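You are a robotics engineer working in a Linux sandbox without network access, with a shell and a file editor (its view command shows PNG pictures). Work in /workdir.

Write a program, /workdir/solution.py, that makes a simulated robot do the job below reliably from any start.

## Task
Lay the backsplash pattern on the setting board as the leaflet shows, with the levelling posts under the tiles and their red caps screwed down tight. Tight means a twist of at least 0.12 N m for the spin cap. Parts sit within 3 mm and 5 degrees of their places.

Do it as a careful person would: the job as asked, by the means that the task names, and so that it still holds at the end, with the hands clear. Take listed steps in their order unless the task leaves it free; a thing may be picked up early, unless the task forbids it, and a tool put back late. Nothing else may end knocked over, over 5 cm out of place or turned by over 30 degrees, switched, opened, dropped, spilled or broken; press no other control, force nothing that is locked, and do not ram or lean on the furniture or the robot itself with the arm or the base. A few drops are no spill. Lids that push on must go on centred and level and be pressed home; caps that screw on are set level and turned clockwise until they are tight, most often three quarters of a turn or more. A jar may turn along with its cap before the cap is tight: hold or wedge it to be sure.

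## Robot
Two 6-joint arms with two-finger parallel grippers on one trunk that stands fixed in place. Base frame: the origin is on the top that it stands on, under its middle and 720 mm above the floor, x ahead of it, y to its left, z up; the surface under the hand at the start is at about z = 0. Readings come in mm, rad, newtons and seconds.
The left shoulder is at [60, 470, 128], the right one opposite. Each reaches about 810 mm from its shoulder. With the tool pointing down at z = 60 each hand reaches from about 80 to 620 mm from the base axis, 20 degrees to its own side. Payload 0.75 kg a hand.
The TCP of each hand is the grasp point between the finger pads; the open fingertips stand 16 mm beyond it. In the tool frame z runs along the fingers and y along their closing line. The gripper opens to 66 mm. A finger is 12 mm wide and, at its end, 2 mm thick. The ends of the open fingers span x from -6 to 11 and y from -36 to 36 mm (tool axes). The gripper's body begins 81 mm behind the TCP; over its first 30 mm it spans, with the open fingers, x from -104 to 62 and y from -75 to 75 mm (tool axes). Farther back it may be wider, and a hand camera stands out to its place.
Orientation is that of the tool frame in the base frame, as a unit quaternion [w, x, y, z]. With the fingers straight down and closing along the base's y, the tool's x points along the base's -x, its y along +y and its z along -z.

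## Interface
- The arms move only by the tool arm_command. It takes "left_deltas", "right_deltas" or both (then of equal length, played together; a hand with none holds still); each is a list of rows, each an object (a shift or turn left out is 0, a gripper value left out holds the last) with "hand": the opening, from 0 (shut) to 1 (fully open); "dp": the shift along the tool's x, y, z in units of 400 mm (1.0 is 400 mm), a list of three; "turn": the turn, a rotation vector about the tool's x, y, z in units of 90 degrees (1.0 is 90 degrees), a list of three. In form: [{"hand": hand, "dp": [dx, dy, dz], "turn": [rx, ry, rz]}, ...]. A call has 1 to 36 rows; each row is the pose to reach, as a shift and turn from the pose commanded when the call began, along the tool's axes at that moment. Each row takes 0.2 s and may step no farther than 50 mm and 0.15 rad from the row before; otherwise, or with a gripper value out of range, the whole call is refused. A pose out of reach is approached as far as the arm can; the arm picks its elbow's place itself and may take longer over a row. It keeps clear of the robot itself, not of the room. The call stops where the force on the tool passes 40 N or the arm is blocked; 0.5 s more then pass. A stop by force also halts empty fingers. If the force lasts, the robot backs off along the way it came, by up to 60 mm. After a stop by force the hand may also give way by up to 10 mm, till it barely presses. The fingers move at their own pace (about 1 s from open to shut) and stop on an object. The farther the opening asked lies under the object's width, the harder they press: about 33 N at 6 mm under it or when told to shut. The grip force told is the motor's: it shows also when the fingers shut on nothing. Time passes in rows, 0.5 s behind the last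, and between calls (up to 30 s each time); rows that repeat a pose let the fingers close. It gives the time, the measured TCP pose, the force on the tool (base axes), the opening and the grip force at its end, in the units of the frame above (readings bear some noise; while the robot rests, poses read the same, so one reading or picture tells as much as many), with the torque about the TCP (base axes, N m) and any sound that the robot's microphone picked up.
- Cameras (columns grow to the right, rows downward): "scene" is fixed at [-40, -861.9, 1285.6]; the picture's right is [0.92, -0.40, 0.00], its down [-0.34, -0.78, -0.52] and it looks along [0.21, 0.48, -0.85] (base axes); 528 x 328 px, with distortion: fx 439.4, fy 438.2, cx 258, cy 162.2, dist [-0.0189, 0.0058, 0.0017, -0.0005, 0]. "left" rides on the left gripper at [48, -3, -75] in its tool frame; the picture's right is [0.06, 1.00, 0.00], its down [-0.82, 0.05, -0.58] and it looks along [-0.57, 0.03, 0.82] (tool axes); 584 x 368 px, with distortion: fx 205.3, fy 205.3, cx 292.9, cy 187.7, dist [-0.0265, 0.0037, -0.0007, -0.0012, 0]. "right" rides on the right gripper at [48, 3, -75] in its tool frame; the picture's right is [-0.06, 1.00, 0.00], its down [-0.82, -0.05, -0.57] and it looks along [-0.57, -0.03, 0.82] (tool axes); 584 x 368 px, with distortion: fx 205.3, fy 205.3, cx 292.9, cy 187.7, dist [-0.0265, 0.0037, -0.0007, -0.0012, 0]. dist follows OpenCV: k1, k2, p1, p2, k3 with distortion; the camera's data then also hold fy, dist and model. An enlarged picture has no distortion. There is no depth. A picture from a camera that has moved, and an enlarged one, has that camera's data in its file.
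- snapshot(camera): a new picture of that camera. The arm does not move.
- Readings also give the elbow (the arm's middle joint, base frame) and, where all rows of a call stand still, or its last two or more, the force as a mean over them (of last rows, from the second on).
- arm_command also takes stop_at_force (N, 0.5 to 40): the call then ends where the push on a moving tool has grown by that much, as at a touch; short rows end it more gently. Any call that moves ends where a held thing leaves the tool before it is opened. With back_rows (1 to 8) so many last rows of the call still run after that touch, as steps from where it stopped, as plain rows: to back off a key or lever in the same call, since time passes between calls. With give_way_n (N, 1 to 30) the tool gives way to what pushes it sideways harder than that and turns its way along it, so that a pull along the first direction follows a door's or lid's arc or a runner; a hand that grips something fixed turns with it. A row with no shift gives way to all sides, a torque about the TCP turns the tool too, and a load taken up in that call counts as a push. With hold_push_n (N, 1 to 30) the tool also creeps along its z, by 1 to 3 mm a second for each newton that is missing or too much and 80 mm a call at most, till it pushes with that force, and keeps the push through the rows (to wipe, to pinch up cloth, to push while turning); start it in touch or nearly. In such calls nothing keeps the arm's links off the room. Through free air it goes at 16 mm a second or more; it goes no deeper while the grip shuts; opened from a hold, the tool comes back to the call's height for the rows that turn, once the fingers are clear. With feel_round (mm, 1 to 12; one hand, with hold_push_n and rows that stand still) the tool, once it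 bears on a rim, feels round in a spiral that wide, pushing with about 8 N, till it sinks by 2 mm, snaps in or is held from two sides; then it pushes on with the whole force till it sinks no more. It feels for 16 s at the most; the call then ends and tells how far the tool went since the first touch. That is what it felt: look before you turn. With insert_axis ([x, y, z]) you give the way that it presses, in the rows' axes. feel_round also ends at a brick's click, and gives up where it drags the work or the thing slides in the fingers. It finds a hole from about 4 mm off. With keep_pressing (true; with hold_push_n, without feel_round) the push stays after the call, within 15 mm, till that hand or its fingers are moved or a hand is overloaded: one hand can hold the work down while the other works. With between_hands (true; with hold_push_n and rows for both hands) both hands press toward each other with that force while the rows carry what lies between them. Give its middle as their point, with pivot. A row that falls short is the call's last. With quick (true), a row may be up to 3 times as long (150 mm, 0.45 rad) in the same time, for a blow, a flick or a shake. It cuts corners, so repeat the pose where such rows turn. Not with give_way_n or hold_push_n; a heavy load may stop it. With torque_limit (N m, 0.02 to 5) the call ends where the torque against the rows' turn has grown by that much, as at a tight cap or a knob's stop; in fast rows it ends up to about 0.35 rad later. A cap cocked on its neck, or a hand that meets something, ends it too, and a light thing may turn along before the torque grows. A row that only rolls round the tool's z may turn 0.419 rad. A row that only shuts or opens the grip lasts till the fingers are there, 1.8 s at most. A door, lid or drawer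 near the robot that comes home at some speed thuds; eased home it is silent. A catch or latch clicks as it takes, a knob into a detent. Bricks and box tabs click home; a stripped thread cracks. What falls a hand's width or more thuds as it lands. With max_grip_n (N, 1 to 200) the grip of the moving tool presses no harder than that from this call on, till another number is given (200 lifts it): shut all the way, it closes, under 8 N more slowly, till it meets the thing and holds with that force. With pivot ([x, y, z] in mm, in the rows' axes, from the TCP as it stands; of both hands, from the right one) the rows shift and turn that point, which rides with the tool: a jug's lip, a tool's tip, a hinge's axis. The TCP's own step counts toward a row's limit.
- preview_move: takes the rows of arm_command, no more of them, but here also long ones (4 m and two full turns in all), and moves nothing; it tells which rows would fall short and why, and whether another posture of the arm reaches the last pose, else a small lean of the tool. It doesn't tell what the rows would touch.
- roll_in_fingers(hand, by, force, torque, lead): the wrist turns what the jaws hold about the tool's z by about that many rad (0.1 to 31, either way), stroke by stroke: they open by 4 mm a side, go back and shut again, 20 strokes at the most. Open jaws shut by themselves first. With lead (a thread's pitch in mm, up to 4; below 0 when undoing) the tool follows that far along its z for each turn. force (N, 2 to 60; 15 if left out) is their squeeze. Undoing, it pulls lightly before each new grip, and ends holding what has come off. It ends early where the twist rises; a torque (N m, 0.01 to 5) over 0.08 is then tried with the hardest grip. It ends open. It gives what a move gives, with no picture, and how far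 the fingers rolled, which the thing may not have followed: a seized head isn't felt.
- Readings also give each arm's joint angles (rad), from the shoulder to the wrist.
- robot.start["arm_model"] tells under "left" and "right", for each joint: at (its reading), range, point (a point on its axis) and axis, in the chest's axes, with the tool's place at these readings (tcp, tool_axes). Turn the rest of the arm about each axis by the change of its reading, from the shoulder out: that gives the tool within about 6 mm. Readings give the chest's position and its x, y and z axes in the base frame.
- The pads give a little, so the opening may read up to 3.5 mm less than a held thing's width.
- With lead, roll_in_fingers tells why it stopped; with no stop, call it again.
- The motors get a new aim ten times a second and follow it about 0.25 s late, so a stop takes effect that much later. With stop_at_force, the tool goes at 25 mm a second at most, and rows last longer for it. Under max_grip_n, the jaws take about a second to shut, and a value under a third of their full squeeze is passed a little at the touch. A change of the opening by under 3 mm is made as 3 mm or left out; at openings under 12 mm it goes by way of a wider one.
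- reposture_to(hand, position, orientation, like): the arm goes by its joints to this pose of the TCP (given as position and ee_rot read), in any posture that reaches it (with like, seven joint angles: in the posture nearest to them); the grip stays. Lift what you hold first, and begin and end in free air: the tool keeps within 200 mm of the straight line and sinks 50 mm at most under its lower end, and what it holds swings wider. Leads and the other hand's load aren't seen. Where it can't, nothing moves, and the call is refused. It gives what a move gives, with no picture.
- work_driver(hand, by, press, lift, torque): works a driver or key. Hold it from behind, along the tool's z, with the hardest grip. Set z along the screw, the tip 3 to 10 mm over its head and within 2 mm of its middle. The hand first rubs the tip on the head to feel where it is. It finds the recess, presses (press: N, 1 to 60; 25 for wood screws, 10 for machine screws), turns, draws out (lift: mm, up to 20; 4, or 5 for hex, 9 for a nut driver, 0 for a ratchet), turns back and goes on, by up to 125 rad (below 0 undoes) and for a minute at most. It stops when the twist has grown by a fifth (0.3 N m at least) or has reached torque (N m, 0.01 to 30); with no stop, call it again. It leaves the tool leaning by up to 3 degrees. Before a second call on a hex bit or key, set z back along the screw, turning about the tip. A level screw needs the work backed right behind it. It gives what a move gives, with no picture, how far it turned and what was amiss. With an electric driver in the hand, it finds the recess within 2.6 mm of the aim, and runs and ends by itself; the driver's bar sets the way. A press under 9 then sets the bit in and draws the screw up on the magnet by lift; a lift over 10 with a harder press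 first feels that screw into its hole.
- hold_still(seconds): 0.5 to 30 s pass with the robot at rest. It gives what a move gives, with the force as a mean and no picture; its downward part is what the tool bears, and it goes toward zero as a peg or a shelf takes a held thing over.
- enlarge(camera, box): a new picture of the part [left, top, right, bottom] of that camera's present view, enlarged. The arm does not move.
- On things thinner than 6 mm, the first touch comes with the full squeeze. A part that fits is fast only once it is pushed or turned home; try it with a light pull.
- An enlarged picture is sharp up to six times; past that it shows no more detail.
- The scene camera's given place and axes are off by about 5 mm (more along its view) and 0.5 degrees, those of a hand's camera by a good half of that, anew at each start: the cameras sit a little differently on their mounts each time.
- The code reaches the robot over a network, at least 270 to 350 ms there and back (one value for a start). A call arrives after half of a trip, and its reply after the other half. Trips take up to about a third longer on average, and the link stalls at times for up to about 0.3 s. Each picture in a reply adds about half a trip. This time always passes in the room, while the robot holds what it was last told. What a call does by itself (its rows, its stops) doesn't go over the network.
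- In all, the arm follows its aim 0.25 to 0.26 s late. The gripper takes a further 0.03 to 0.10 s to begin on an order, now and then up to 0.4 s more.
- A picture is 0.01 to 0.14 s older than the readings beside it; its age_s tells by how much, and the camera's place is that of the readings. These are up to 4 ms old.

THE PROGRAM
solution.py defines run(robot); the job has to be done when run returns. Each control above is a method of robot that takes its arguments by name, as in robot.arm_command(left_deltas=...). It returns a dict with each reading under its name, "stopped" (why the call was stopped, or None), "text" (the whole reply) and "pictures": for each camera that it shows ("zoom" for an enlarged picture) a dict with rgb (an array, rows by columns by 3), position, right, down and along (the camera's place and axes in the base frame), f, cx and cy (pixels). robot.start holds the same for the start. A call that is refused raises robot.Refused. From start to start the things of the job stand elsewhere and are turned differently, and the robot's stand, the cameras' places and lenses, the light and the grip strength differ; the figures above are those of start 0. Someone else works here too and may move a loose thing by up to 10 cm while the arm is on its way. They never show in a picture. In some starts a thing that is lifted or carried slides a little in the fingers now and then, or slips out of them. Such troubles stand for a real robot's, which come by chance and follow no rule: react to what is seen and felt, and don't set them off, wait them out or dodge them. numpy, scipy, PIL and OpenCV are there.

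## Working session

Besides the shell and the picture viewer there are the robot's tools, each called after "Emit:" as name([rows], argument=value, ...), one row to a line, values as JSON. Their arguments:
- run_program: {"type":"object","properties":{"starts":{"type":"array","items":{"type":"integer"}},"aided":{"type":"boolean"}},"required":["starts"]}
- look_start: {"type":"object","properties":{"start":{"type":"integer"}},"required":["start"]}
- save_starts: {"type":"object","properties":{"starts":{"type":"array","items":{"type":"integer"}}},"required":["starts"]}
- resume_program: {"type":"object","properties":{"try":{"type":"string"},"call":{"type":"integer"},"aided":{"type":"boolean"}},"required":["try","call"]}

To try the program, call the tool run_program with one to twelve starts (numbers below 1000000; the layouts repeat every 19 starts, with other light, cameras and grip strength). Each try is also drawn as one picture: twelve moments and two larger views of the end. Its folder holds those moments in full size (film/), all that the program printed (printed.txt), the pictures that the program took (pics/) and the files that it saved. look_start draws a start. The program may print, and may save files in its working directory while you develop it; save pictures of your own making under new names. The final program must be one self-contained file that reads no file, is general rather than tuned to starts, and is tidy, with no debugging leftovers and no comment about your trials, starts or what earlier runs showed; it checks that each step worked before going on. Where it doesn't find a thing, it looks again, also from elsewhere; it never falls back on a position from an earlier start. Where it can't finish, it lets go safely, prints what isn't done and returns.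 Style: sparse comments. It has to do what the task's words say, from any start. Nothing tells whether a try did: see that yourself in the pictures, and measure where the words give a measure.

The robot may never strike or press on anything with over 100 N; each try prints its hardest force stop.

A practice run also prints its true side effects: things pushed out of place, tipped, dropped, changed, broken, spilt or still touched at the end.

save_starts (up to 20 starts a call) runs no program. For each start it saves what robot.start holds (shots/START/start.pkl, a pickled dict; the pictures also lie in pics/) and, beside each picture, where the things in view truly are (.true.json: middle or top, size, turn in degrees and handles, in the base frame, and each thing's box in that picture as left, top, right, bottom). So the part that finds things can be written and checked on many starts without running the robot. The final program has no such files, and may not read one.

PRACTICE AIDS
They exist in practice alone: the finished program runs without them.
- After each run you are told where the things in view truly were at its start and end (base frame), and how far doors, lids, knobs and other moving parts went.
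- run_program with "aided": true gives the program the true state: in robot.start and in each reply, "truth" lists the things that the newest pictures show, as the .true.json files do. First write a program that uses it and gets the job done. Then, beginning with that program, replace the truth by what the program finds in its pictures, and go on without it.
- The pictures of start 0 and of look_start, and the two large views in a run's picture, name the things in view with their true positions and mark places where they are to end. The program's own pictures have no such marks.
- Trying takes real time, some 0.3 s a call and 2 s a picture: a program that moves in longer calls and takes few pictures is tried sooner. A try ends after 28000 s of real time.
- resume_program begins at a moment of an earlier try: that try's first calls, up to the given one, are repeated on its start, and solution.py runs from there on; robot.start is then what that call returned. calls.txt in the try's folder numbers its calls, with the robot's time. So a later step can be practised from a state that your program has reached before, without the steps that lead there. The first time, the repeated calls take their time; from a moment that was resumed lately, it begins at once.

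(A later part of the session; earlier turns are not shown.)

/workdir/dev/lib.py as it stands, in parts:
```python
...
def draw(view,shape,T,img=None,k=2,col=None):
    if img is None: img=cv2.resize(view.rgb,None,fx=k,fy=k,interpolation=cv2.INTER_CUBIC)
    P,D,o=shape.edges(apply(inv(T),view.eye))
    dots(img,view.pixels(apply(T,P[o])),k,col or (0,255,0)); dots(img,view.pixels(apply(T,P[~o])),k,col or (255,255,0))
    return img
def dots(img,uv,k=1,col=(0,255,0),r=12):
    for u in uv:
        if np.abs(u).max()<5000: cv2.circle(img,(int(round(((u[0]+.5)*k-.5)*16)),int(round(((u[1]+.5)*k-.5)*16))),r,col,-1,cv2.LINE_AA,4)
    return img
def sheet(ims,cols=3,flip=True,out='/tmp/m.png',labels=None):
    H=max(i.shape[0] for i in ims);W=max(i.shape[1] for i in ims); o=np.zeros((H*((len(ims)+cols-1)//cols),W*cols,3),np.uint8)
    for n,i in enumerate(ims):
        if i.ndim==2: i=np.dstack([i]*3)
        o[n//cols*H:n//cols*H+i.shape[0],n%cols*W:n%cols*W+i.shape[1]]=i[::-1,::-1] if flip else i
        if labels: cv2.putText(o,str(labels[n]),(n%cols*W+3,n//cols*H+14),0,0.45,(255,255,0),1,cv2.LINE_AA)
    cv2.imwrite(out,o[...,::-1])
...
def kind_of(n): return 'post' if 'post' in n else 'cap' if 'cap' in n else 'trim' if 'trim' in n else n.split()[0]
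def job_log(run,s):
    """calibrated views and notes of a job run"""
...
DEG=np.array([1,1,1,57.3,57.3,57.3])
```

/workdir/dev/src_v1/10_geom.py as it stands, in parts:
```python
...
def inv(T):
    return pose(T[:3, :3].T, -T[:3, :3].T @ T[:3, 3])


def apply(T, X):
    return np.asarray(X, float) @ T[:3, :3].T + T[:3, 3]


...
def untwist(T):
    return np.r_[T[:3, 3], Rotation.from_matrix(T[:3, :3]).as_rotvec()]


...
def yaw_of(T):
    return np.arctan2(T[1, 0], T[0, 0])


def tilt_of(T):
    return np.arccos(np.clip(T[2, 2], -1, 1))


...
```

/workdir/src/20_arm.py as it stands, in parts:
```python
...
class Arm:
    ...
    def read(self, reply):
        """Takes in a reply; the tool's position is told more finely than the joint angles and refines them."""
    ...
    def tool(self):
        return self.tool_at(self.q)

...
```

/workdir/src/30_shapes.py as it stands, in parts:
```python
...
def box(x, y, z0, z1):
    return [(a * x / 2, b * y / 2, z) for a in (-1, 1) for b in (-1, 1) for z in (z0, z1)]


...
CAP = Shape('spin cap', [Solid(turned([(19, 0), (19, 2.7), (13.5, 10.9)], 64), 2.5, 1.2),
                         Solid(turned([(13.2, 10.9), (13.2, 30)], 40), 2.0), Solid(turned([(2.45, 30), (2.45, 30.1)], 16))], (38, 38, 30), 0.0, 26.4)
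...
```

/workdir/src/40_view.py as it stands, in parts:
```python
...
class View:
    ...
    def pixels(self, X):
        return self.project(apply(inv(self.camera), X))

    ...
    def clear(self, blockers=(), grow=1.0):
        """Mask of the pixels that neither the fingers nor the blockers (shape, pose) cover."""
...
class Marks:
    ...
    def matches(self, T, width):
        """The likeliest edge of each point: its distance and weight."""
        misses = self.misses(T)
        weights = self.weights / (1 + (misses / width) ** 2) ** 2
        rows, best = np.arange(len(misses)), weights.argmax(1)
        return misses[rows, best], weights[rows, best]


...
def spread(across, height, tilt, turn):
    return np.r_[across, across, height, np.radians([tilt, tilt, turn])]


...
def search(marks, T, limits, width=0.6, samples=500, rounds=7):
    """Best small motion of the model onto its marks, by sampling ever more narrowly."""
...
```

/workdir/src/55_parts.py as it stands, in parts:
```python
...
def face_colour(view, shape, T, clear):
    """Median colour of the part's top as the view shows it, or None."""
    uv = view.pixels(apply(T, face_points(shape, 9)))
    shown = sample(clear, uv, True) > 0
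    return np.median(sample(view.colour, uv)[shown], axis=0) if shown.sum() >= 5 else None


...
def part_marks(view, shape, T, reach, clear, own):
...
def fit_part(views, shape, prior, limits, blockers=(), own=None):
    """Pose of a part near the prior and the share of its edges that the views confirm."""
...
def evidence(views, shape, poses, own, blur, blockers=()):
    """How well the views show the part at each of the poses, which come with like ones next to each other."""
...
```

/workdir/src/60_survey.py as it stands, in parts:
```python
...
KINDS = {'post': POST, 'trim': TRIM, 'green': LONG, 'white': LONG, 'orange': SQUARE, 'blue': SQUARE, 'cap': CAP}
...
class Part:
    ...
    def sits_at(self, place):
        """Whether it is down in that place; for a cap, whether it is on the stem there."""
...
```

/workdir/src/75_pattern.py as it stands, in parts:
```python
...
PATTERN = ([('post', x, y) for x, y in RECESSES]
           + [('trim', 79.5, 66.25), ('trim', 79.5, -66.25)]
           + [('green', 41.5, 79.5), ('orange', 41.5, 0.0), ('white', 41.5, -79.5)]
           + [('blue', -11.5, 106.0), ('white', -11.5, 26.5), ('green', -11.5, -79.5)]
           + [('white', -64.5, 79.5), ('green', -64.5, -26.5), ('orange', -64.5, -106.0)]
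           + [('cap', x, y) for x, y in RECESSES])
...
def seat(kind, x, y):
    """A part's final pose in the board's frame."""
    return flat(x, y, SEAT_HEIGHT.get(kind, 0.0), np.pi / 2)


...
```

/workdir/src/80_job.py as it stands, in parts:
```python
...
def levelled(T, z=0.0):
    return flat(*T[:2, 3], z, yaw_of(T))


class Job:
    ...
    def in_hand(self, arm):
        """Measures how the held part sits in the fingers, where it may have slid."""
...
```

View /tmp/m.png

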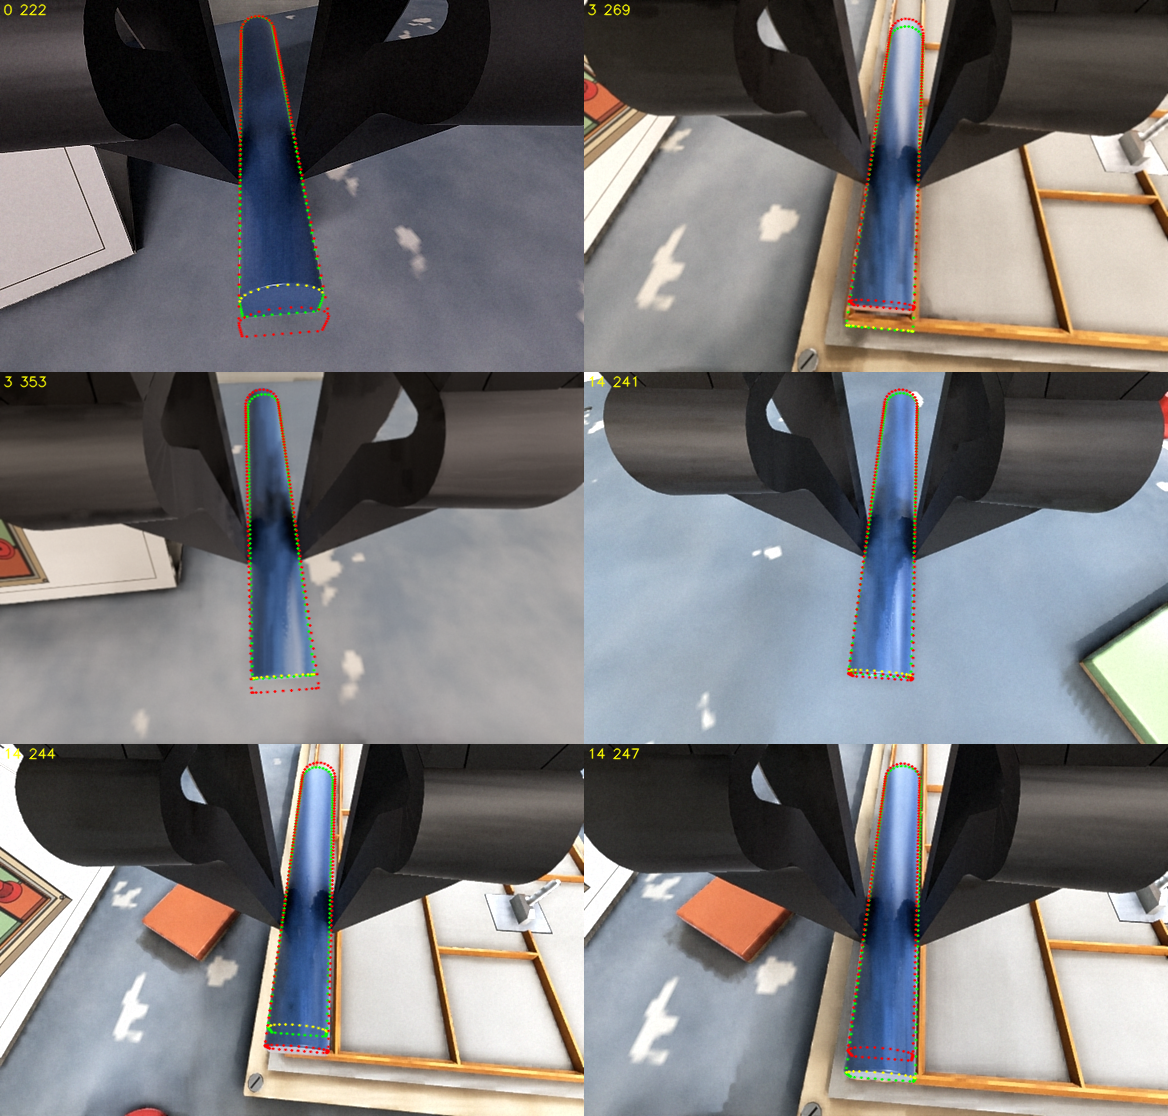

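```bash
cd /workdir; cat > dev/show_note.py <<'EOF'
exec(open('/workdir/dev/lib.py').read())
# show_note.py run start what:kind[:filter] ... -> sheet of the views behind the notes
run,s=sys.argv[1:3]; log,arms,B,notes,views=job_log(run,int(s)); ims=[];lab=[]
if len(sys.argv)==3:
    print(' '.join(f'{i}:{k[0]}{r[0][:2]}' for i,k,r,v in notes if k!='state')); sys.exit()
for i,k,r,v in notes:
    if str(i) in sys.argv[3:]:
        shape=KINDS[r[0]]; vs=[w for w in views if w.index<i][-(r[6] if k=='search' else 1):]
        for w in vs:
            w.holding=k=='hand'; ims.append(draw(w,shape,r[1],k=1)); lab.append(f'{i} {k} {r[2]:.2f}')
        tr=[t for t in (v.truth or []) if kind_of(t['name'])==r[0]]
        t=min(tr,key=lambda t:np.linalg.norm(np.array(t['centre'][:2])-r[1][:2,3])) if tr else None
        print(i,k,r[0],'est',apply(r[1],[0,0,shape.size[2]/2]),'yaw %.1f tilt %.1f'%(np.degrees(yaw_of(r[1])),np.degrees(tilt_of(r[1]))),'truth',t and {q:t[q] for q in t if q not in('name','box','size','boxes')})
sheet(ims,2,labels=lab)
EOF
python3 dev/show_note.py 013 1 | cut -c1-400; python3 dev/show_note.py 013 3 | tr ' ' '\n' | tail -75 | tr '\n' ' '
```

```text
78:ipo 89:hpo 93:hpo 96:hpo 116:spo 121:ipo 133:hpo 136:hpo 139:hpo 160:spo 166:ipo 178:ipo 186:hpo 189:hpo 192:hpo 201:ipo 212:hpo 215:hpo 218:hpo 236:spo 241:itr 249:htr 252:htr 255:htr 275:str 280:itr 290:htr 293:htr 296:htr 310:str 315:igr 322:hgr 327:hgr 330:hgr 346:sgr 350:ior 359:hor 363:hor 366:hor 382:sor 388:iwh 399:hwh 403:hwh 408:hwh 424:swh 428:ibl 440:hbl 446:hbl 449:hbl 458:ibl 466:
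424:sgr 428:ior 443:sor 446:ior 456:hor 459:hor 462:hor 481:sor 487:iwh 495:hwh 498:hwh 502:hwh 516:swh 520:ibl 528:hbl 533:hbl 536:hbl 552:sbl 558:iwh 568:hwh 573:hwh 577:hwh 595:swh 600:igr 609:hgr 613:hgr 618:hgr 633:sgr 637:igr 651:hgr 654:hgr 659:hgr 677:sgr 682:iwh 690:hwh 694:hwh 698:hwh 714:swh 719:igr 726:hgr 731:hgr 734:hgr 750:sgr 754:ior 762:hor 766:hor 769:hor 779:ior 787:hor 791:hor 795:hor 809:hor 823:sor 827:ica 834:hca 838:hca 841:hca 856:sca 901:sca 905:ica 913:hca 916:hca 919:hca 930:sca 973:sca 978:ica 985:hca 988:hca 991:hca 1000:ica 1011:hca 1016:hca 1019:hca 1032:sca 1074:sca 
```

```bash
cd /workdir; python3 dev/show_note.py 013 1 166 178 186 201; cp /tmp/m.png /tmp/a.png; python3 dev/show_note.py 013 3 633 1019 1032 919; grep -A9 -E "^(1069|1824|1626) " runs/013_start3/out.txt | cut -c1-120
```

```text
166 inspect post est [516.66  53.23  18.14] yaw 141.7 tilt 0.0 truth {'centre': [525.0, 63.0, 18.0], 'yaw': -127.0, 'tilt': 0, 'foot_top_z': [0.0, 37.0]}
178 inspect post est [519.83  53.7   18.13] yaw 51.6 tilt 0.0 truth {'centre': [525.0, 63.0, 18.0], 'yaw': -127.0, 'tilt': 0, 'foot_top_z': [0.0, 37.0]}
186 hand post est [519.36  53.58  66.09] yaw 52.2 tilt 0.2 truth {'centre': [524.0, 63.0, 67.0], 'yaw': -127.0, 'tilt': 0, 'foot_top_z': [49.0, 85.0]}
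201 inspect post est [ 431.79 -312.63   18.11] yaw 59.6 tilt 0.0 truth {'centre': [443.0, -305.0, 18.0], 'yaw': -119.0, 'tilt': 0, 'foot_top_z': [0.0, 37.0]}
633 search green est [ 327.88 -134.09   29.88] yaw 89.3 tilt 1.6 truth {'centre': [328.0, -130.0, 28.0], 'yaw': -90.0, 'tilt': 0, 'foot_top_z': [22.0, 34.0]}
919 hand cap est [ 302.54 -159.6    81.6 ] yaw 44.5 tilt 0.5 truth {'centre': [302.0, -156.0, 82.0], 'yaw': 27.0, 'tilt': 0, 'foot_top_z': [67.0, 98.0]}
1019 hand cap est [ 355.53 -108.89   80.24] yaw 44.4 tilt 0.3 truth {'centre': [302.0, -156.0, 49.0], 'yaw': 14.0, 'tilt': 0, 'foot_top_z': [34.0, 64.0]}
1032 search cap est [ 355.85 -106.85   54.01] yaw 44.4 tilt 0.2 truth {'centre': [302.0, -156.0, 49.0], 'yaw': 14.0, 'tilt': 0, 'foot_top_z': [34.0, 64.0]}
1069 green [ 174 -102] right (-8, 0.0) play 14 7.0 8 cost 0.0 to [ 328 -133] True
  inspect share 0.96 [ 0.75 -0.25 -0.02 -0.    0.01  0.02]
  pick miss [0.4  0.71 0.16] opening 47.1
  in hand share 0.97 [ 0.22  0.08 -0.3   0.02 -0.21  0.14] 47.1
  in hand share 0.92 [-0.07 -0.02 -0.36 -0.   -0.11 -0.01] 47.1
  in hand share 0.97 [-0.01  0.01  0.04 -0.01  0.02 -0.02] 47.1
  tile miss [-0.26 -0.08  0.82] down [-0.34  0.28 -0.08  0.11  0.23 -0.82]
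  search 9 2 share 0.71 [-1.02  0.81  1.88  0.11  1.63 -0.01] z 23.9
  sits False
1131 green [ 327 -134] right (-8, 0.0) play 14 1.5 0 cost 8.7 to [ 328 -133] True
--
1626 cap [ 481 -387] right (np.float64(-2.7), 0.0) play 14 7.0 8 cost 0.0 to [ 301 -159] True
  inspect share 0.80 [ 0.2   0.49 -0.07  0.01 -0.01  0.  ]
  pick miss [0.63 0.06 0.25] opening 23.6
  in hand share 0.84 [ 0.17  0.12 -0.52 -0.03 -0.29 -0.  ] 23.2
  in hand share 0.86 [ 0.01  0.04 -0.2   0.02  0.06  0.  ] 23.2
  in hand share 0.84 [-0.   -0.01 -0.11  0.03  0.16  0.  ] 23.2
  cap down [-0.34 -2.55 -8.73 -1.08  0.55  0.33]
  search 9 2 share 0.91 [0.07 0.49 5.51 0.04 0.13 0.  ] z 39.5
  sits True
  stroke False wrist 2.70 [-0.33  0.01  2.29] 23.2
--
1824 cap [111  72] right (np.float64(-2.7), 0.0) play 14 7.0 8 cost 0.0 to [ 355 -107] True
  inspect share 0.90 [-1.53 -0.33 -0.02 -0.01  0.    0.  ]
  pick miss [-1.03  0.08  0.64] opening 24.7
  in hand share 0.87 [ 0.71  0.11 -0.15 -0.   -0.07 -0.  ] 24.7
  in hand share 0.81 [ 0.23  0.02 -0.22 -0.   -0.13 -0.  ] 24.7
  in hand share 0.83 [ 0.07 -0.02 -0.12  0.01 -0.   -0.  ] 24.7
  cap down [-3.24 -3.76 -8.09 -0.75  0.65 -0.11]
  search 9 2 share 0.89 [ 0.34 -0.07  5.01 -0.    0.24  0.  ] z 39.0
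  sits True
  stroke False wrist 2.70 [-0.72 -0.52  3.36] 23.2
```

View /tmp/a.png

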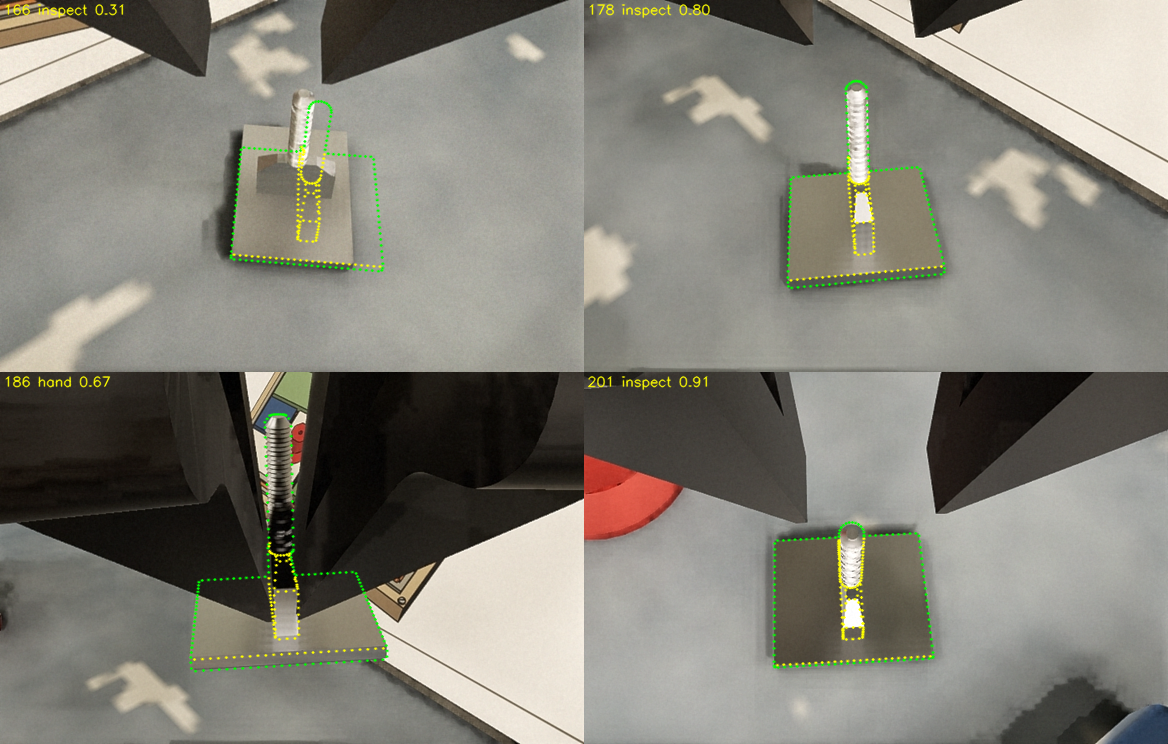

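View /tmp/m.png

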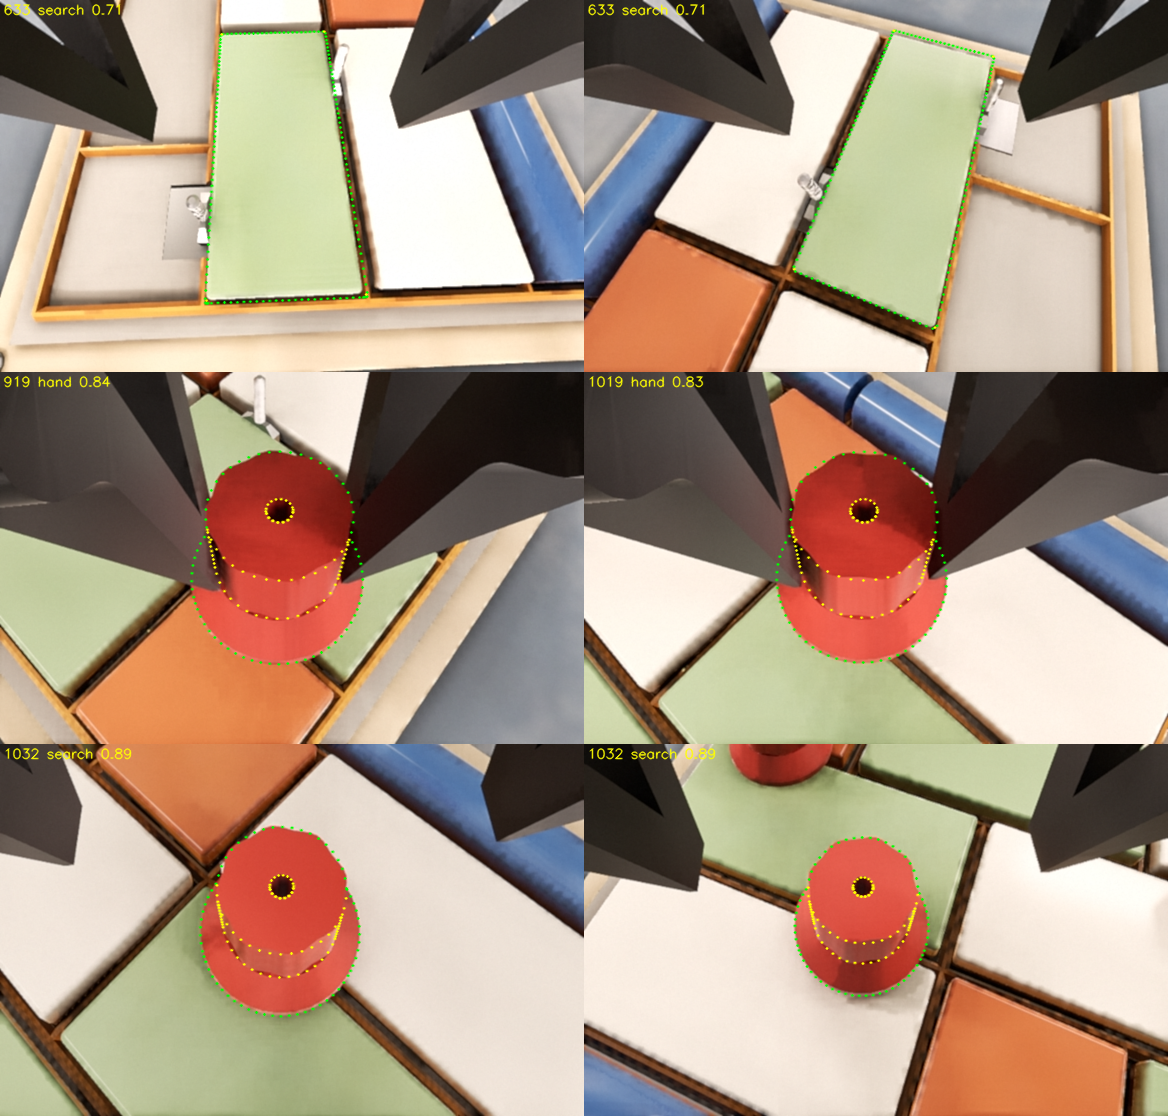

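```bash
cd /workdir; cat > dev/bench.py <<'EOF'
"""replays the search / in-hand / inspect fits of logged runs with the present sources"""
exec(open('/workdir/dev/lib.py').read())
def say(*a): pass
def job_state(j): return None
class NoteRobot:
    def note(s,*a): s.last=a
def fake_job(arms,st):
    j=Job.__new__(Job); j.robot=NoteRobot(); j.arms=[arms['right'],arms['left']]; j.board=st['board']
    j.loose=[Part(*p) for p in st['loose']]; j.laid=[Part(*p) for p in st['laid']]; return j
def truth_of(v,kind,T):
    tr=[t for t in (v.truth or []) if kind_of(t['name'])==kind]
    t=min(tr,key=lambda t:np.linalg.norm(np.array(t['centre'][:2])-T[:2,3])) if tr else None
    return t if t and np.linalg.norm(np.array(t['centre'][:2])-T[:2,3])<22 else None
def searches(run,s):
    log,arms,B,notes,views=job_log(run,s)
    for i,k,r,v in notes:
        if k=='search':
            kind,T,share,guess,radius,span,n,colour,st=r[:9]; j=fake_job(arms,st); vs=[w for w in views if w.index<i][-n:]
            near=[p for p in j.loose if p.kind==kind and np.linalg.norm(p.at-guess[:2,3])<12 and radius<20]
            part=near[0] if near else Part(kind,guess); part.colour=colour
            place=min([B@seat(*p) for p in PATTERN if p[0]==kind],key=lambda P:np.linalg.norm(P[:2,3]-guess[:2,3]))
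            yield i,j,part,vs,guess,radius,span,place,T,share,truth_of(v,kind,T)
EOF
cat > /tmp/t1.py <<'EOF'
exec(open('/workdir/dev/bench.py').read())
_loc=locate
def locate(views, shape, poses, own, limits, blockers=(), likely=None, count=5):
    scores, corners = evidence(views, shape, poses, own, 1.0, blockers), np.array(box(*shape.size[:2], 0, shape.size[2]))
    places, starts = poses[:, :3, :3] @ corners.T + poses[:, :3, 3:], [guess]
    while len(starts) < 7 and scores.max() > -1:
        starts.append(poses[scores.argmax()])
        scores[np.linalg.norm(places - places[scores.argmax()], axis=1).max(1) < 3.5] = -1
    for T0 in starts:
        T,share=fit_part(views, shape, T0, limits, blockers, own)
        print(untwist(inv(guess)@T0)*DEG,'->',untwist(inv(guess)@T)*DEG,'%.2f %.3f'%(share,evidence(views, shape, T[None], own, 0.3, blockers)[0]))
    return T,share
for i,j,part,vs,guess,radius,span,place,T,share,t in searches('013',3):
    if i in(633,677,714): print(i); j.search(part,vs,guess,radius,span,place)
EOF
python3 /tmp/t1.py
```

```text
633
[0. 0. 0. 0. 0. 0.] -> [-0.41  0.29  0.19 -0.04  0.29 -0.03] 0.70 0.728
[-0.    1.5   1.94  3.83 -0.34  2.  ] -> [-0.63  1.68  0.87  4.11  0.03  0.04] 0.63 0.770
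[ 0.    0.    3.51 -0.11 -0.05  2.  ] -> [-1.01  0.77  2.13 -0.44  1.34  0.08] 0.70 0.724
[-1.5   1.5   6.02 10.43  2.02 -0.  ] -> [-1.21  1.97  5.42 10.82  1.01 -0.11] 0.65 0.692
[ 0.    0.    0.01 -0.01 -0.    0.  ] -> [-0.45  0.29  0.19 -0.04  0.21 -0.03] 0.70 0.730
[-1.5   0.    1.88  0.4   1.84 -0.  ] -> [-1.02  0.81  1.88  0.11  1.63 -0.01] 0.71 0.734
[ -1.5   -1.5    7.18 -11.27   0.82   1.99] -> [ -1.26  -0.84   6.91 -11.41   1.26   0.3 ] 0.53 0.665
677
[0. 0. 0. 0. 0. 0.] -> [-0.39  0.38 -0.05 -0.17  0.38 -0.06] 0.95 0.851
[ 0.    0.    0.01 -0.01 -0.    0.  ] -> [-0.4   0.38 -0.04 -0.18  0.36 -0.06] 0.95 0.851
[-1.5   1.5   6.02 10.43  2.02 -0.  ] -> [-0.79  1.64  4.39 11.85  0.99 -0.19] 0.78 0.756
[-0.    1.5   1.94  3.83 -0.34  2.  ] -> [-0.62  0.99  1.47  4.21 -0.04 -0.03] 0.83 0.821
[ 0.    0.    3.51 -0.11 -0.05  2.  ] -> [-0.87  0.46  1.03  0.25  0.91 -0.05] 0.89 0.819
[-1.5   0.    1.88  0.4   1.84 -0.  ] -> [-0.87  0.49  0.93  0.4   1.06 -0.11] 0.88 0.818
[ 1.5  -0.    1.88 -0.41 -1.84  0.  ] -> [-0.6   0.33  0.25 -0.6  -0.29 -0.03] 0.95 0.850
714
[0. 0. 0. 0. 0. 0.] -> [ 0.12 -0.5  -0.1  -0.58 -0.12  0.02] 0.80 0.807
[ 0.   -1.5   1.84 -4.18  0.06  0.  ] -> [ 0.04 -0.95  0.91 -4.49 -0.12 -0.02] 0.74 0.742
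[ 0.    0.    0.03 -0.04  0.01  0.  ] -> [ 0.12 -0.5  -0.09 -0.61 -0.11  0.01] 0.80 0.808
[-1.5  -1.5   2.67 -2.06  1.96  2.  ] -> [ 0.   -0.76  0.73 -3.02  0.46  0.03] 0.75 0.751
[-1.5   0.    1.87  0.3   1.86  0.  ] -> [ 0.07 -0.44  0.28 -0.54  0.32 -0.05] 0.79 0.777
[ 0.    0.    1.91 -2.36 -0.85 -2.  ] -> [ 0.07 -0.74  0.51 -2.79 -0.21 -0.1 ] 0.75 0.769
[-3.   -1.5   3.53 -3.41  1.64 -2.  ] -> [-0.32 -0.72  2.49 -3.77  2.1  -0.31] 0.63 0.635
```

```bash
cd /workdir; cat > /tmp/t2.py <<'EOF'
exec(open('/workdir/dev/bench.py').read())
ims=[]
for s in (3,0):
  for i,j,part,vs,guess,radius,span,place,T,share,t in searches('013',s):
    if radius>20: continue
    out=[]
    for v in vs:
        F,sh=fit_part([v],part.shape,levelled(T,place[2,3]) if part.shape is not CAP else T,spread(1,0.05,0.05,1),(),part.colour)
        out.append('%s %.2f eye %s'%((untwist(inv(guess)@F)*DEG)[[0,1,5]],sh,apply(inv(guess),v.eye).round()))
        if (s,i)==(3,633):
            m=part_marks(v,part.shape,F,1.2,v.clear(),part.colour); miss,w=m.matches(F,0.7); im=cv2.resize(v.rgb,None,fx=2,fy=2,interpolation=cv2.INTER_CUBIC)
            uv=v.pixels(apply(F,m.points)); dots(im,uv[w>0.2],2,(0,0,255),20); dots(im,uv[w<=0.2],2,(255,0,0),24); ims.append(im[:,300:900])
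    print(s,i,part.kind,'%.2f'%share,*out)
sheet(ims,2)
EOF
python3 /tmp/t2.py
```

```text
3 120 post 0.92 [-0.26  0.44  0.  ] 0.93 eye [-41.   4. 146.] [-0.38  0.24  0.09] 0.94 eye [ 42.  12. 148.]
3 184 post 0.89 [-0.39  0.54 -0.08] 0.91 eye [-42.   4. 144.] [-0.87  0.15  0.05] 0.86 eye [ 43.  13. 149.]
3 250 post 0.92 [ 0.18  0.6  -0.07] 0.93 eye [-41.   3. 145.] [-0.18  0.3   0.03] 0.91 eye [ 43.  11. 147.]
3 286 trim 0.77 [5.07 0.1  0.17] 0.81 eye [-63.  -5. 153.] [5.26 0.42 1.38] 0.77 eye [ 15. -51. 145.]
3 337 trim 0.80 [-0.57 -0.67  0.04] 0.88 eye [-82.  -5. 138.] [-1.32 -0.95  0.04] 0.87 eye [ 14. -52. 152.]
3 376 trim 0.88 [-0.09  0.47  0.29] 0.63 eye [-66.   5. 148.] [0.01 0.06 0.13] 0.86 eye [ 38.  25. 147.]
3 424 green 0.93 [-0.43 -0.51 -0.06] 0.89 eye [-54.  -5. 146.] [-0.56 -1.09  0.18] 0.94 eye [ 29. -41. 151.]
3 481 orange 0.81 [-0.72 -0.22 -0.01] 0.64 eye [-64.  -7. 135.] [-0.18 -0.78  0.03] 0.91 eye [  7. -40. 151.]
3 516 white 0.95 [-0.21  0.64  0.02] 0.96 eye [-55.   5. 144.] [-0.23  0.47 -0.09] 0.97 eye [ 37.  26. 146.]
3 552 blue 0.88 [-0.95  0.88  0.  ] 0.91 eye [-51.   5. 139.] [-0.65  0.87  0.03] 0.95 eye [ 17.  25. 145.]
3 595 white 0.96 [ 0.55  0.65 -0.05] 0.95 eye [-48.   5. 144.] [ 0.29  0.38 -0.01] 0.99 eye [ 44.  10. 146.]
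3 633 green 0.71 [-0.22  1.21  0.04] 0.96 eye [-50.   6. 143.] [-0.67  0.26  0.06] 0.95 eye [ 43.  12. 144.]
3 677 green 0.95 [-0.71  0.54  0.06] 0.97 eye [-48.   5. 152.] [-0.22  0.29 -0.04] 0.93 eye [ 44.  12. 146.]
3 714 white 0.80 [ 0.11 -0.27  0.04] 0.97 eye [-55.  -7. 147.] [ 0.12 -1.15  0.06] 0.94 eye [ 30. -41. 148.]
3 750 green 0.85 [0.09 0.11 0.02] 0.97 eye [-66.  -6. 139.] [-0.38 -0.55  0.13] 0.97 eye [ 20. -38. 153.]
3 823 orange 0.79 [-0.14 -0.71  0.12] 0.80 eye [-44.   3. 145.] [-0.16 -0.84  0.18] 0.76 eye [ 39. -18. 142.]
3 856 cap 0.83 [ 0.51 -0.13 -0.  ] 0.86 eye [-43.   4. 159.] [-0.14 -0.79 -0.01] 0.90 eye [ 43.  10. 149.]
3 901 cap 0.83 [ 0.17 -0.98  0.01] 0.70 eye [ 19.  40. 159.] [ 0.58  0.18 -0.  ] 0.82 eye [-32. -31. 145.]
3 930 cap 0.91 [0.06 0.5  0.01] 0.91 eye [-47.   4. 154.] [ 0.09  0.46 -0.  ] 0.93 eye [ 40. -20. 153.]
3 973 cap 0.86 [ 0.07 -0.16 -0.  ] 0.88 eye [ 13.  43. 156.] [ 0.48  0.08 -0.  ] 0.80 eye [-26. -35. 147.]
3 1032 cap 0.89 [ 0.8  -0.13 -0.  ] 0.89 eye [-43.   5. 158.] [-0.13  0.02 -0.  ] 0.88 eye [ 40. -19. 151.]
3 1074 cap 0.87 [ 0.3  -0.84 -0.  ] 0.80 eye [ 17.  42. 159.] [ 0.81 -0.16  0.01] 0.84 eye [-29. -33. 149.]
0 106 post 0.88 [ 0.38 -0.08 -0.28] 0.96 eye [-37.   3. 145.] [ 0.13 -0.63 -0.09] 0.97 eye [ 39.   9. 145.]
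0 143 post 0.95 [ 0.38 -0.32  0.13] 0.95 eye [-35.   4. 142.] [ 0.05 -0.94  0.19] 0.98 eye [ 39.  11. 143.]
0 207 post 0.95 [ 0.02 -0.45 -0.01] 0.96 eye [-38.   3. 140.] [-0.34 -0.59 -0.  ] 0.95 eye [ 39.  11. 143.]
0 244 trim 0.86 [-1.17  0.07 -0.01] 0.84 eye [-82.   3. 135.] [-0.08  0.18 -0.15] 0.90 eye [ 34.  23. 145.]
0 310 trim 0.99 [-0.18 -0.34 -0.19] 1.00 eye [-59.   4. 142.] [-0.74 -0.09 -0.21] 0.92 eye [ 33.  24. 143.]
0 342 green 0.93 [0.24 1.43 0.07] 0.80 eye [-46.   5. 141.] [-0.19  0.84 -0.08] 0.83 eye [ 40.  11. 141.]
0 399 orange 0.93 [0.22 1.07 0.08] 0.94 eye [-38.   4. 144.] [ 0.23  1.05 -0.07] 0.92 eye [ 39.  10. 142.]
0 431 white 0.97 [ 0.43  0.61 -0.29] 0.97 eye [-45.   5. 140.] [ 0.34  0.53 -0.03] 0.93 eye [ 41.  10. 141.]
0 468 blue 0.88 [0.68 1.12 0.03] 0.73 eye [-40.   4. 143.] [0.11 0.75 0.  ] 0.69 eye [ 40.  10. 141.]
0 501 white 0.98 [-0.53  0.74  0.05] 0.98 eye [-46.   5. 140.] [-0.37  0.82  0.03] 0.95 eye [ 40.  11. 140.]
0 563 green 0.97 [ 0.23 -0.64  0.03] 0.92 eye [-46.   3. 139.] [ 0.13 -0.71  0.03] 0.98 eye [ 37. -18. 141.]
0 598 white 0.97 [-0.4  -0.52 -0.01] 0.95 eye [-49.  -4. 138.] [ 0.07 -0.86  0.01] 0.95 eye [ 42. -10. 137.]
0 635 green 0.87 [ 0.   -0.6  -0.04] 0.98 eye [-75.  -5. 119.] [ 0.53 -0.44  0.14] 0.85 eye [-96. -56. 144.]
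0 698 orange 0.91 [-0.47 -0.29  0.09] 0.93 eye [-40.   4. 139.] [-0.56 -0.52  0.07] 0.90 eye [ 38. -17. 140.]
0 729 cap 0.92 [ 0.88  0.43 -0.  ] 0.92 eye [-40.   3. 160.] [ 0.21 -0.01 -0.  ] 0.94 eye [ 40.  13. 141.]
0 788 cap 0.91 [ 0.02 -0.05 -0.01] 0.88 eye [ 11. -39. 157.] [ 0.22 -0.15  0.  ] 0.97 eye [-25.  34. 141.]
0 816 cap 0.86 [ 0.73 -0.01  0.  ] 0.80 eye [-41.   2. 156.] [ 0.48 -0.37 -0.  ] 0.86 eye [ 39.  10. 143.]
0 857 cap 0.93 [ 0.87 -0.64 -0.  ] 0.90 eye [ 14.  38. 154.] [ 0.84 -0.19 -0.  ] 0.90 eye [-28. -32. 142.]
0 914 cap 0.91 [ 0.5  -0.29 -0.02] 0.92 eye [-42.   3. 157.] [ 0.23 -0.73 -0.  ] 0.94 eye [ 39.  11. 139.]
0 955 cap 0.87 [ 0.59 -0.73 -0.01] 0.87 eye [ 15.  38. 153.] [ 0.43 -0.49  0.  ] 0.89 eye [-28. -31. 144.]
```

View /tmp/m.png

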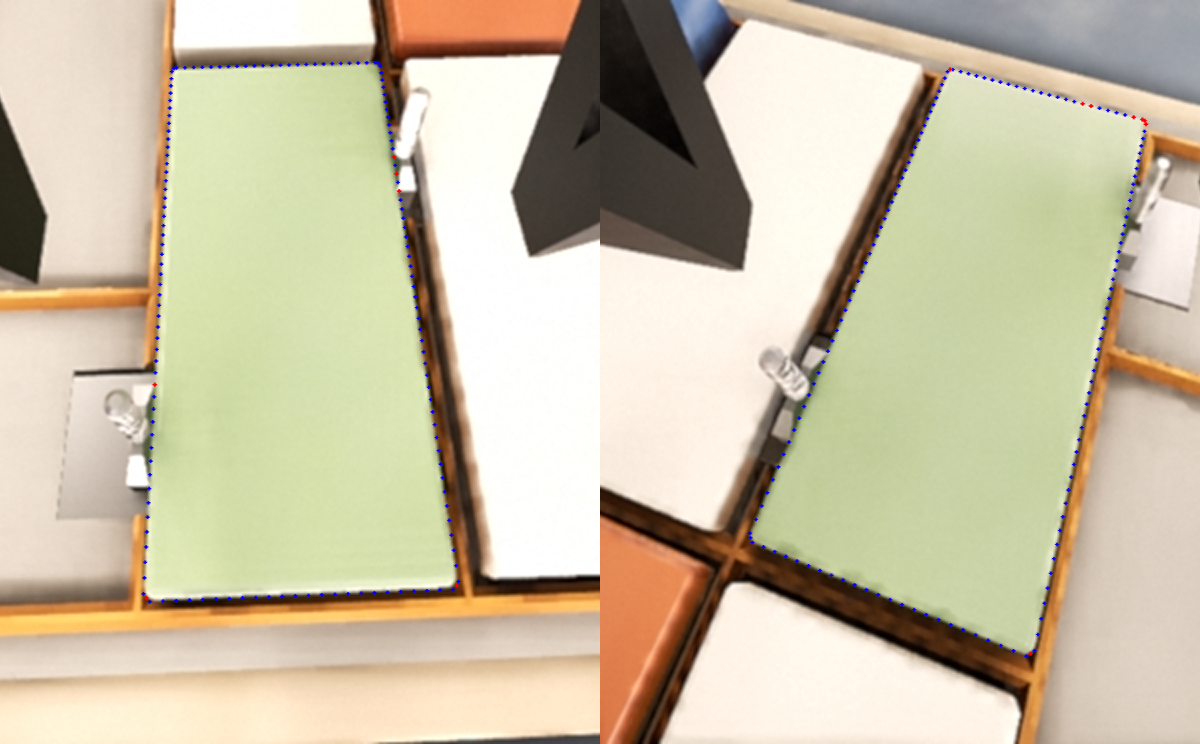

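```bash
cd /workdir; cp -r src dev/src_v2; cat > dev/b_search.py <<'EOF'
exec(open('/workdir/dev/bench.py').read())
if os.environ.get('PRE'): exec(os.environ['PRE'])
import collections
run=sys.argv[1]; st=collections.defaultdict(list); t0=time.time()
for s in map(int,sys.argv[2:]):
  for i,j,part,vs,guess,radius,span,place,T,share,t in searches(run,s):
    ok=j.search(part,vs,guess,radius,span,place); F,sh=j.robot.last[2:4]; part.pose=F
    if t is None: continue
    dz=apply(F,[0,0,part.shape.size[2]/2])[2]-t['centre'][2]; tilt=np.degrees(tilt_of(F))
    true_sits=abs(t['centre'][2]-place[2,3]-part.shape.size[2]/2)<(0.9 if part.shape is not CAP else 8) and t['tilt']<2
    st[part.shape.name].append((sh,dz,tilt-t['tilt']))
    if (part.sits_at(place)!=true_sits and radius<20) or not ok or abs(dz)>1.3 or abs(tilt-t['tilt'])>1.5: print(s,i,part.kind,radius,'%.2f'%sh,untwist(inv(guess)@F)*DEG,'sits',part.sits_at(place),'truth',t['centre'][2],t['tilt'])
for k,v in st.items(): v=np.array(v); print(k,len(v),'share min/mean %.2f %.2f'%(v[:,0].min(),v[:,0].mean()),'dz %.2f+-%.2f'%(v[:,1].mean(),v[:,1].std()),'tilt mean %.2f max %.2f'%(np.abs(v[:,2]).mean(),np.abs(v[:,2]).max()))
print('time %.0f'%(time.time()-t0))
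EOF
cat > dev/b_hand.py <<'EOF'
exec(open('/workdir/dev/bench.py').read())
if os.environ.get('PRE'): exec(os.environ['PRE'])
import collections
run=sys.argv[1]; st=collections.defaultdict(list); t0=time.time(); only=os.environ.get('ONLY')
for s in map(int,sys.argv[2:]):
    log,arms,B,notes,views=job_log(run,s); j=Job.__new__(Job); j.robot=NoteRobot(); part=None
    for i,k,r,v in notes:
        if k=='inspect': part=Part(r[0],r[1]); part.colour=face_colour(v,part.shape,r[1],v.clear())
        if k=='hand' and (not only or r[0] in only):
            if part.held is None: part.held=first=r[3]
            v.holding=True; close_up=lambda *a: v; a=v.arm; a.load=part; a.q=v.q; before=part.held
            j.in_hand(a); sh=j.robot.last[3]; t=truth_of(v,r[0],v.tool@part.held); d=untwist(inv(before)@part.held)*DEG
            dz=np.nan if t is None else apply(v.tool@part.held,[0,0,part.shape.size[2]/2])[2]-t['centre'][2]
            st[part.shape.name].append((sh,dz))
            if np.abs(d[:3]).max()>2 or abs(d[4])>2.5 or sh<0.6 or abs(dz)>2.8: print(s,i,r[0],'%.2f'%sh,d,'dz %.1f'%dz,'tilt %.1f'%np.degrees(tilt_of(v.tool@part.held)),t and t['tilt'])
for k,v in st.items(): v=np.array(v); print(k,len(v),'share min/mean %.2f %.2f'%(v[:,0].min(),v[:,0].mean()),'dz %.2f+-%.2f'%(np.nanmean(v[:,1]),np.nanstd(v[:,1])))
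print('time %.0f'%(time.time()-t0))
EOF
(python3 dev/b_search.py 013 0 1 3 14 > /tmp/o1 2>&1 & python3 dev/b_hand.py 013 0 1 3 14 > /tmp/o2 2>&1; wait); cat /tmp/o1 /tmp/o2
```

```text
1 275 trim 9 0.87 [ 0.19 -0.48 -2.16 -1.17  0.23 -0.32] sits True truth 32.0 0
1 491 blue 9 0.88 [-0.32 -0.09  0.1  -0.27  3.67  0.11] sits True truth 28.0 0
3 633 green 9 0.71 [-1.02  0.81  1.88  0.11  1.63 -0.01] sits False truth 28.0 0
14 403 white 9 0.95 [-0.43  0.06  0.05 -2.73  0.   -0.16] sits True truth 28.0 0
levelling post 12 share min/mean 0.77 0.89 dz 0.47+-0.22 tilt mean 0.35 max 0.65
pencil trim 9 share min/mean 0.77 0.88 dz -0.46+-0.89 tilt mean 0.58 max 1.19
long tile 25 share min/mean 0.71 0.93 dz -0.06+-0.52 tilt mean 0.54 max 2.73
square tile 13 share min/mean 0.79 0.88 dz -0.30+-0.29 tilt mean 0.68 max 3.68
spin cap 16 share min/mean 0.83 0.89 dz -0.12+-0.31 tilt mean 0.28 max 0.96
time 103
0 222 trim 0.94 [ 4.04  0.02 -1.82 -0.01  0.16  0.03] dz -2.4 tilt 0.4 0
0 322 green 0.99 [-0.04  0.14 -2.06  0.    0.21  0.  ] dz -1.9 tilt 0.3 0
1 192 post 0.56 [ 1.38  0.03  1.    0.01  0.49 -0.01] dz 1.0 tilt 0.4 0
1 540 green 1.00 [-0.89  0.1  -2.05 -0.02  3.08  0.08] dz -0.5 tilt 3.1 4
3 263 trim 0.60 [ 0.97  0.1  -0.53 -0.01  0.98 -0.29] dz -1.3 tilt 1.1 0
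3 269 trim 0.83 [-5.37 -0.02 -1.31  0.01 -0.31 -0.06] dz -2.4 tilt 0.4 1
3 301 trim 0.83 [ 0.21  0.23 -0.49 -0.04  0.37  0.23] dz -3.1 tilt 2.4 2
3 320 trim 0.82 [-0.01  0.14 -0.39 -0.01  0.31  0.  ] dz -3.1 tilt 0.4 0
3 353 trim 0.70 [ 3.18 -0.5  -4.79  0.09 -0.16 -0.36] dz -5.4 tilt 0.4 0
3 358 trim 0.83 [-0.43  0.13 -0.21 -0.03  0.64  0.05] dz -5.1 tilt 0.6 1
3 361 trim 0.74 [-0.2   0.4   0.13 -0.08  0.7   0.07] dz -5.0 tilt 0.8 1
3 498 white 0.95 [-0.49 -0.05 -1.7   0.01  3.53 -0.13] dz -0.1 tilt 4.7 5
14 241 trim 0.82 [ 0.79 -0.03 -2.52  0.01 -0.07 -0.39] dz -2.6 tilt 0.2 0
14 244 trim 0.76 [ 4.77  0.57 -4.56 -0.12  1.23  0.21] dz -5.9 tilt 2.3 3
14 247 trim 0.81 [-5.49 -0.54  2.21  0.1   0.13  0.08] dz -3.6 tilt 0.4 1
14 424 blue 0.95 [-0.39  0.09 -2.02 -0.02  0.81  0.04] dz -0.8 tilt 0.4 0
levelling post 49 share min/mean 0.56 0.86 dz -0.13+-0.59
pencil trim 32 share min/mean 0.60 0.82 dz -2.06+-1.49
long tile 79 share min/mean 0.74 0.95 dz -0.55+-0.47
square tile 55 share min/mean 0.81 0.96 dz -0.87+-0.57
spin cap 45 share min/mean 0.69 0.83 dz -0.52+-0.39
time 132
```

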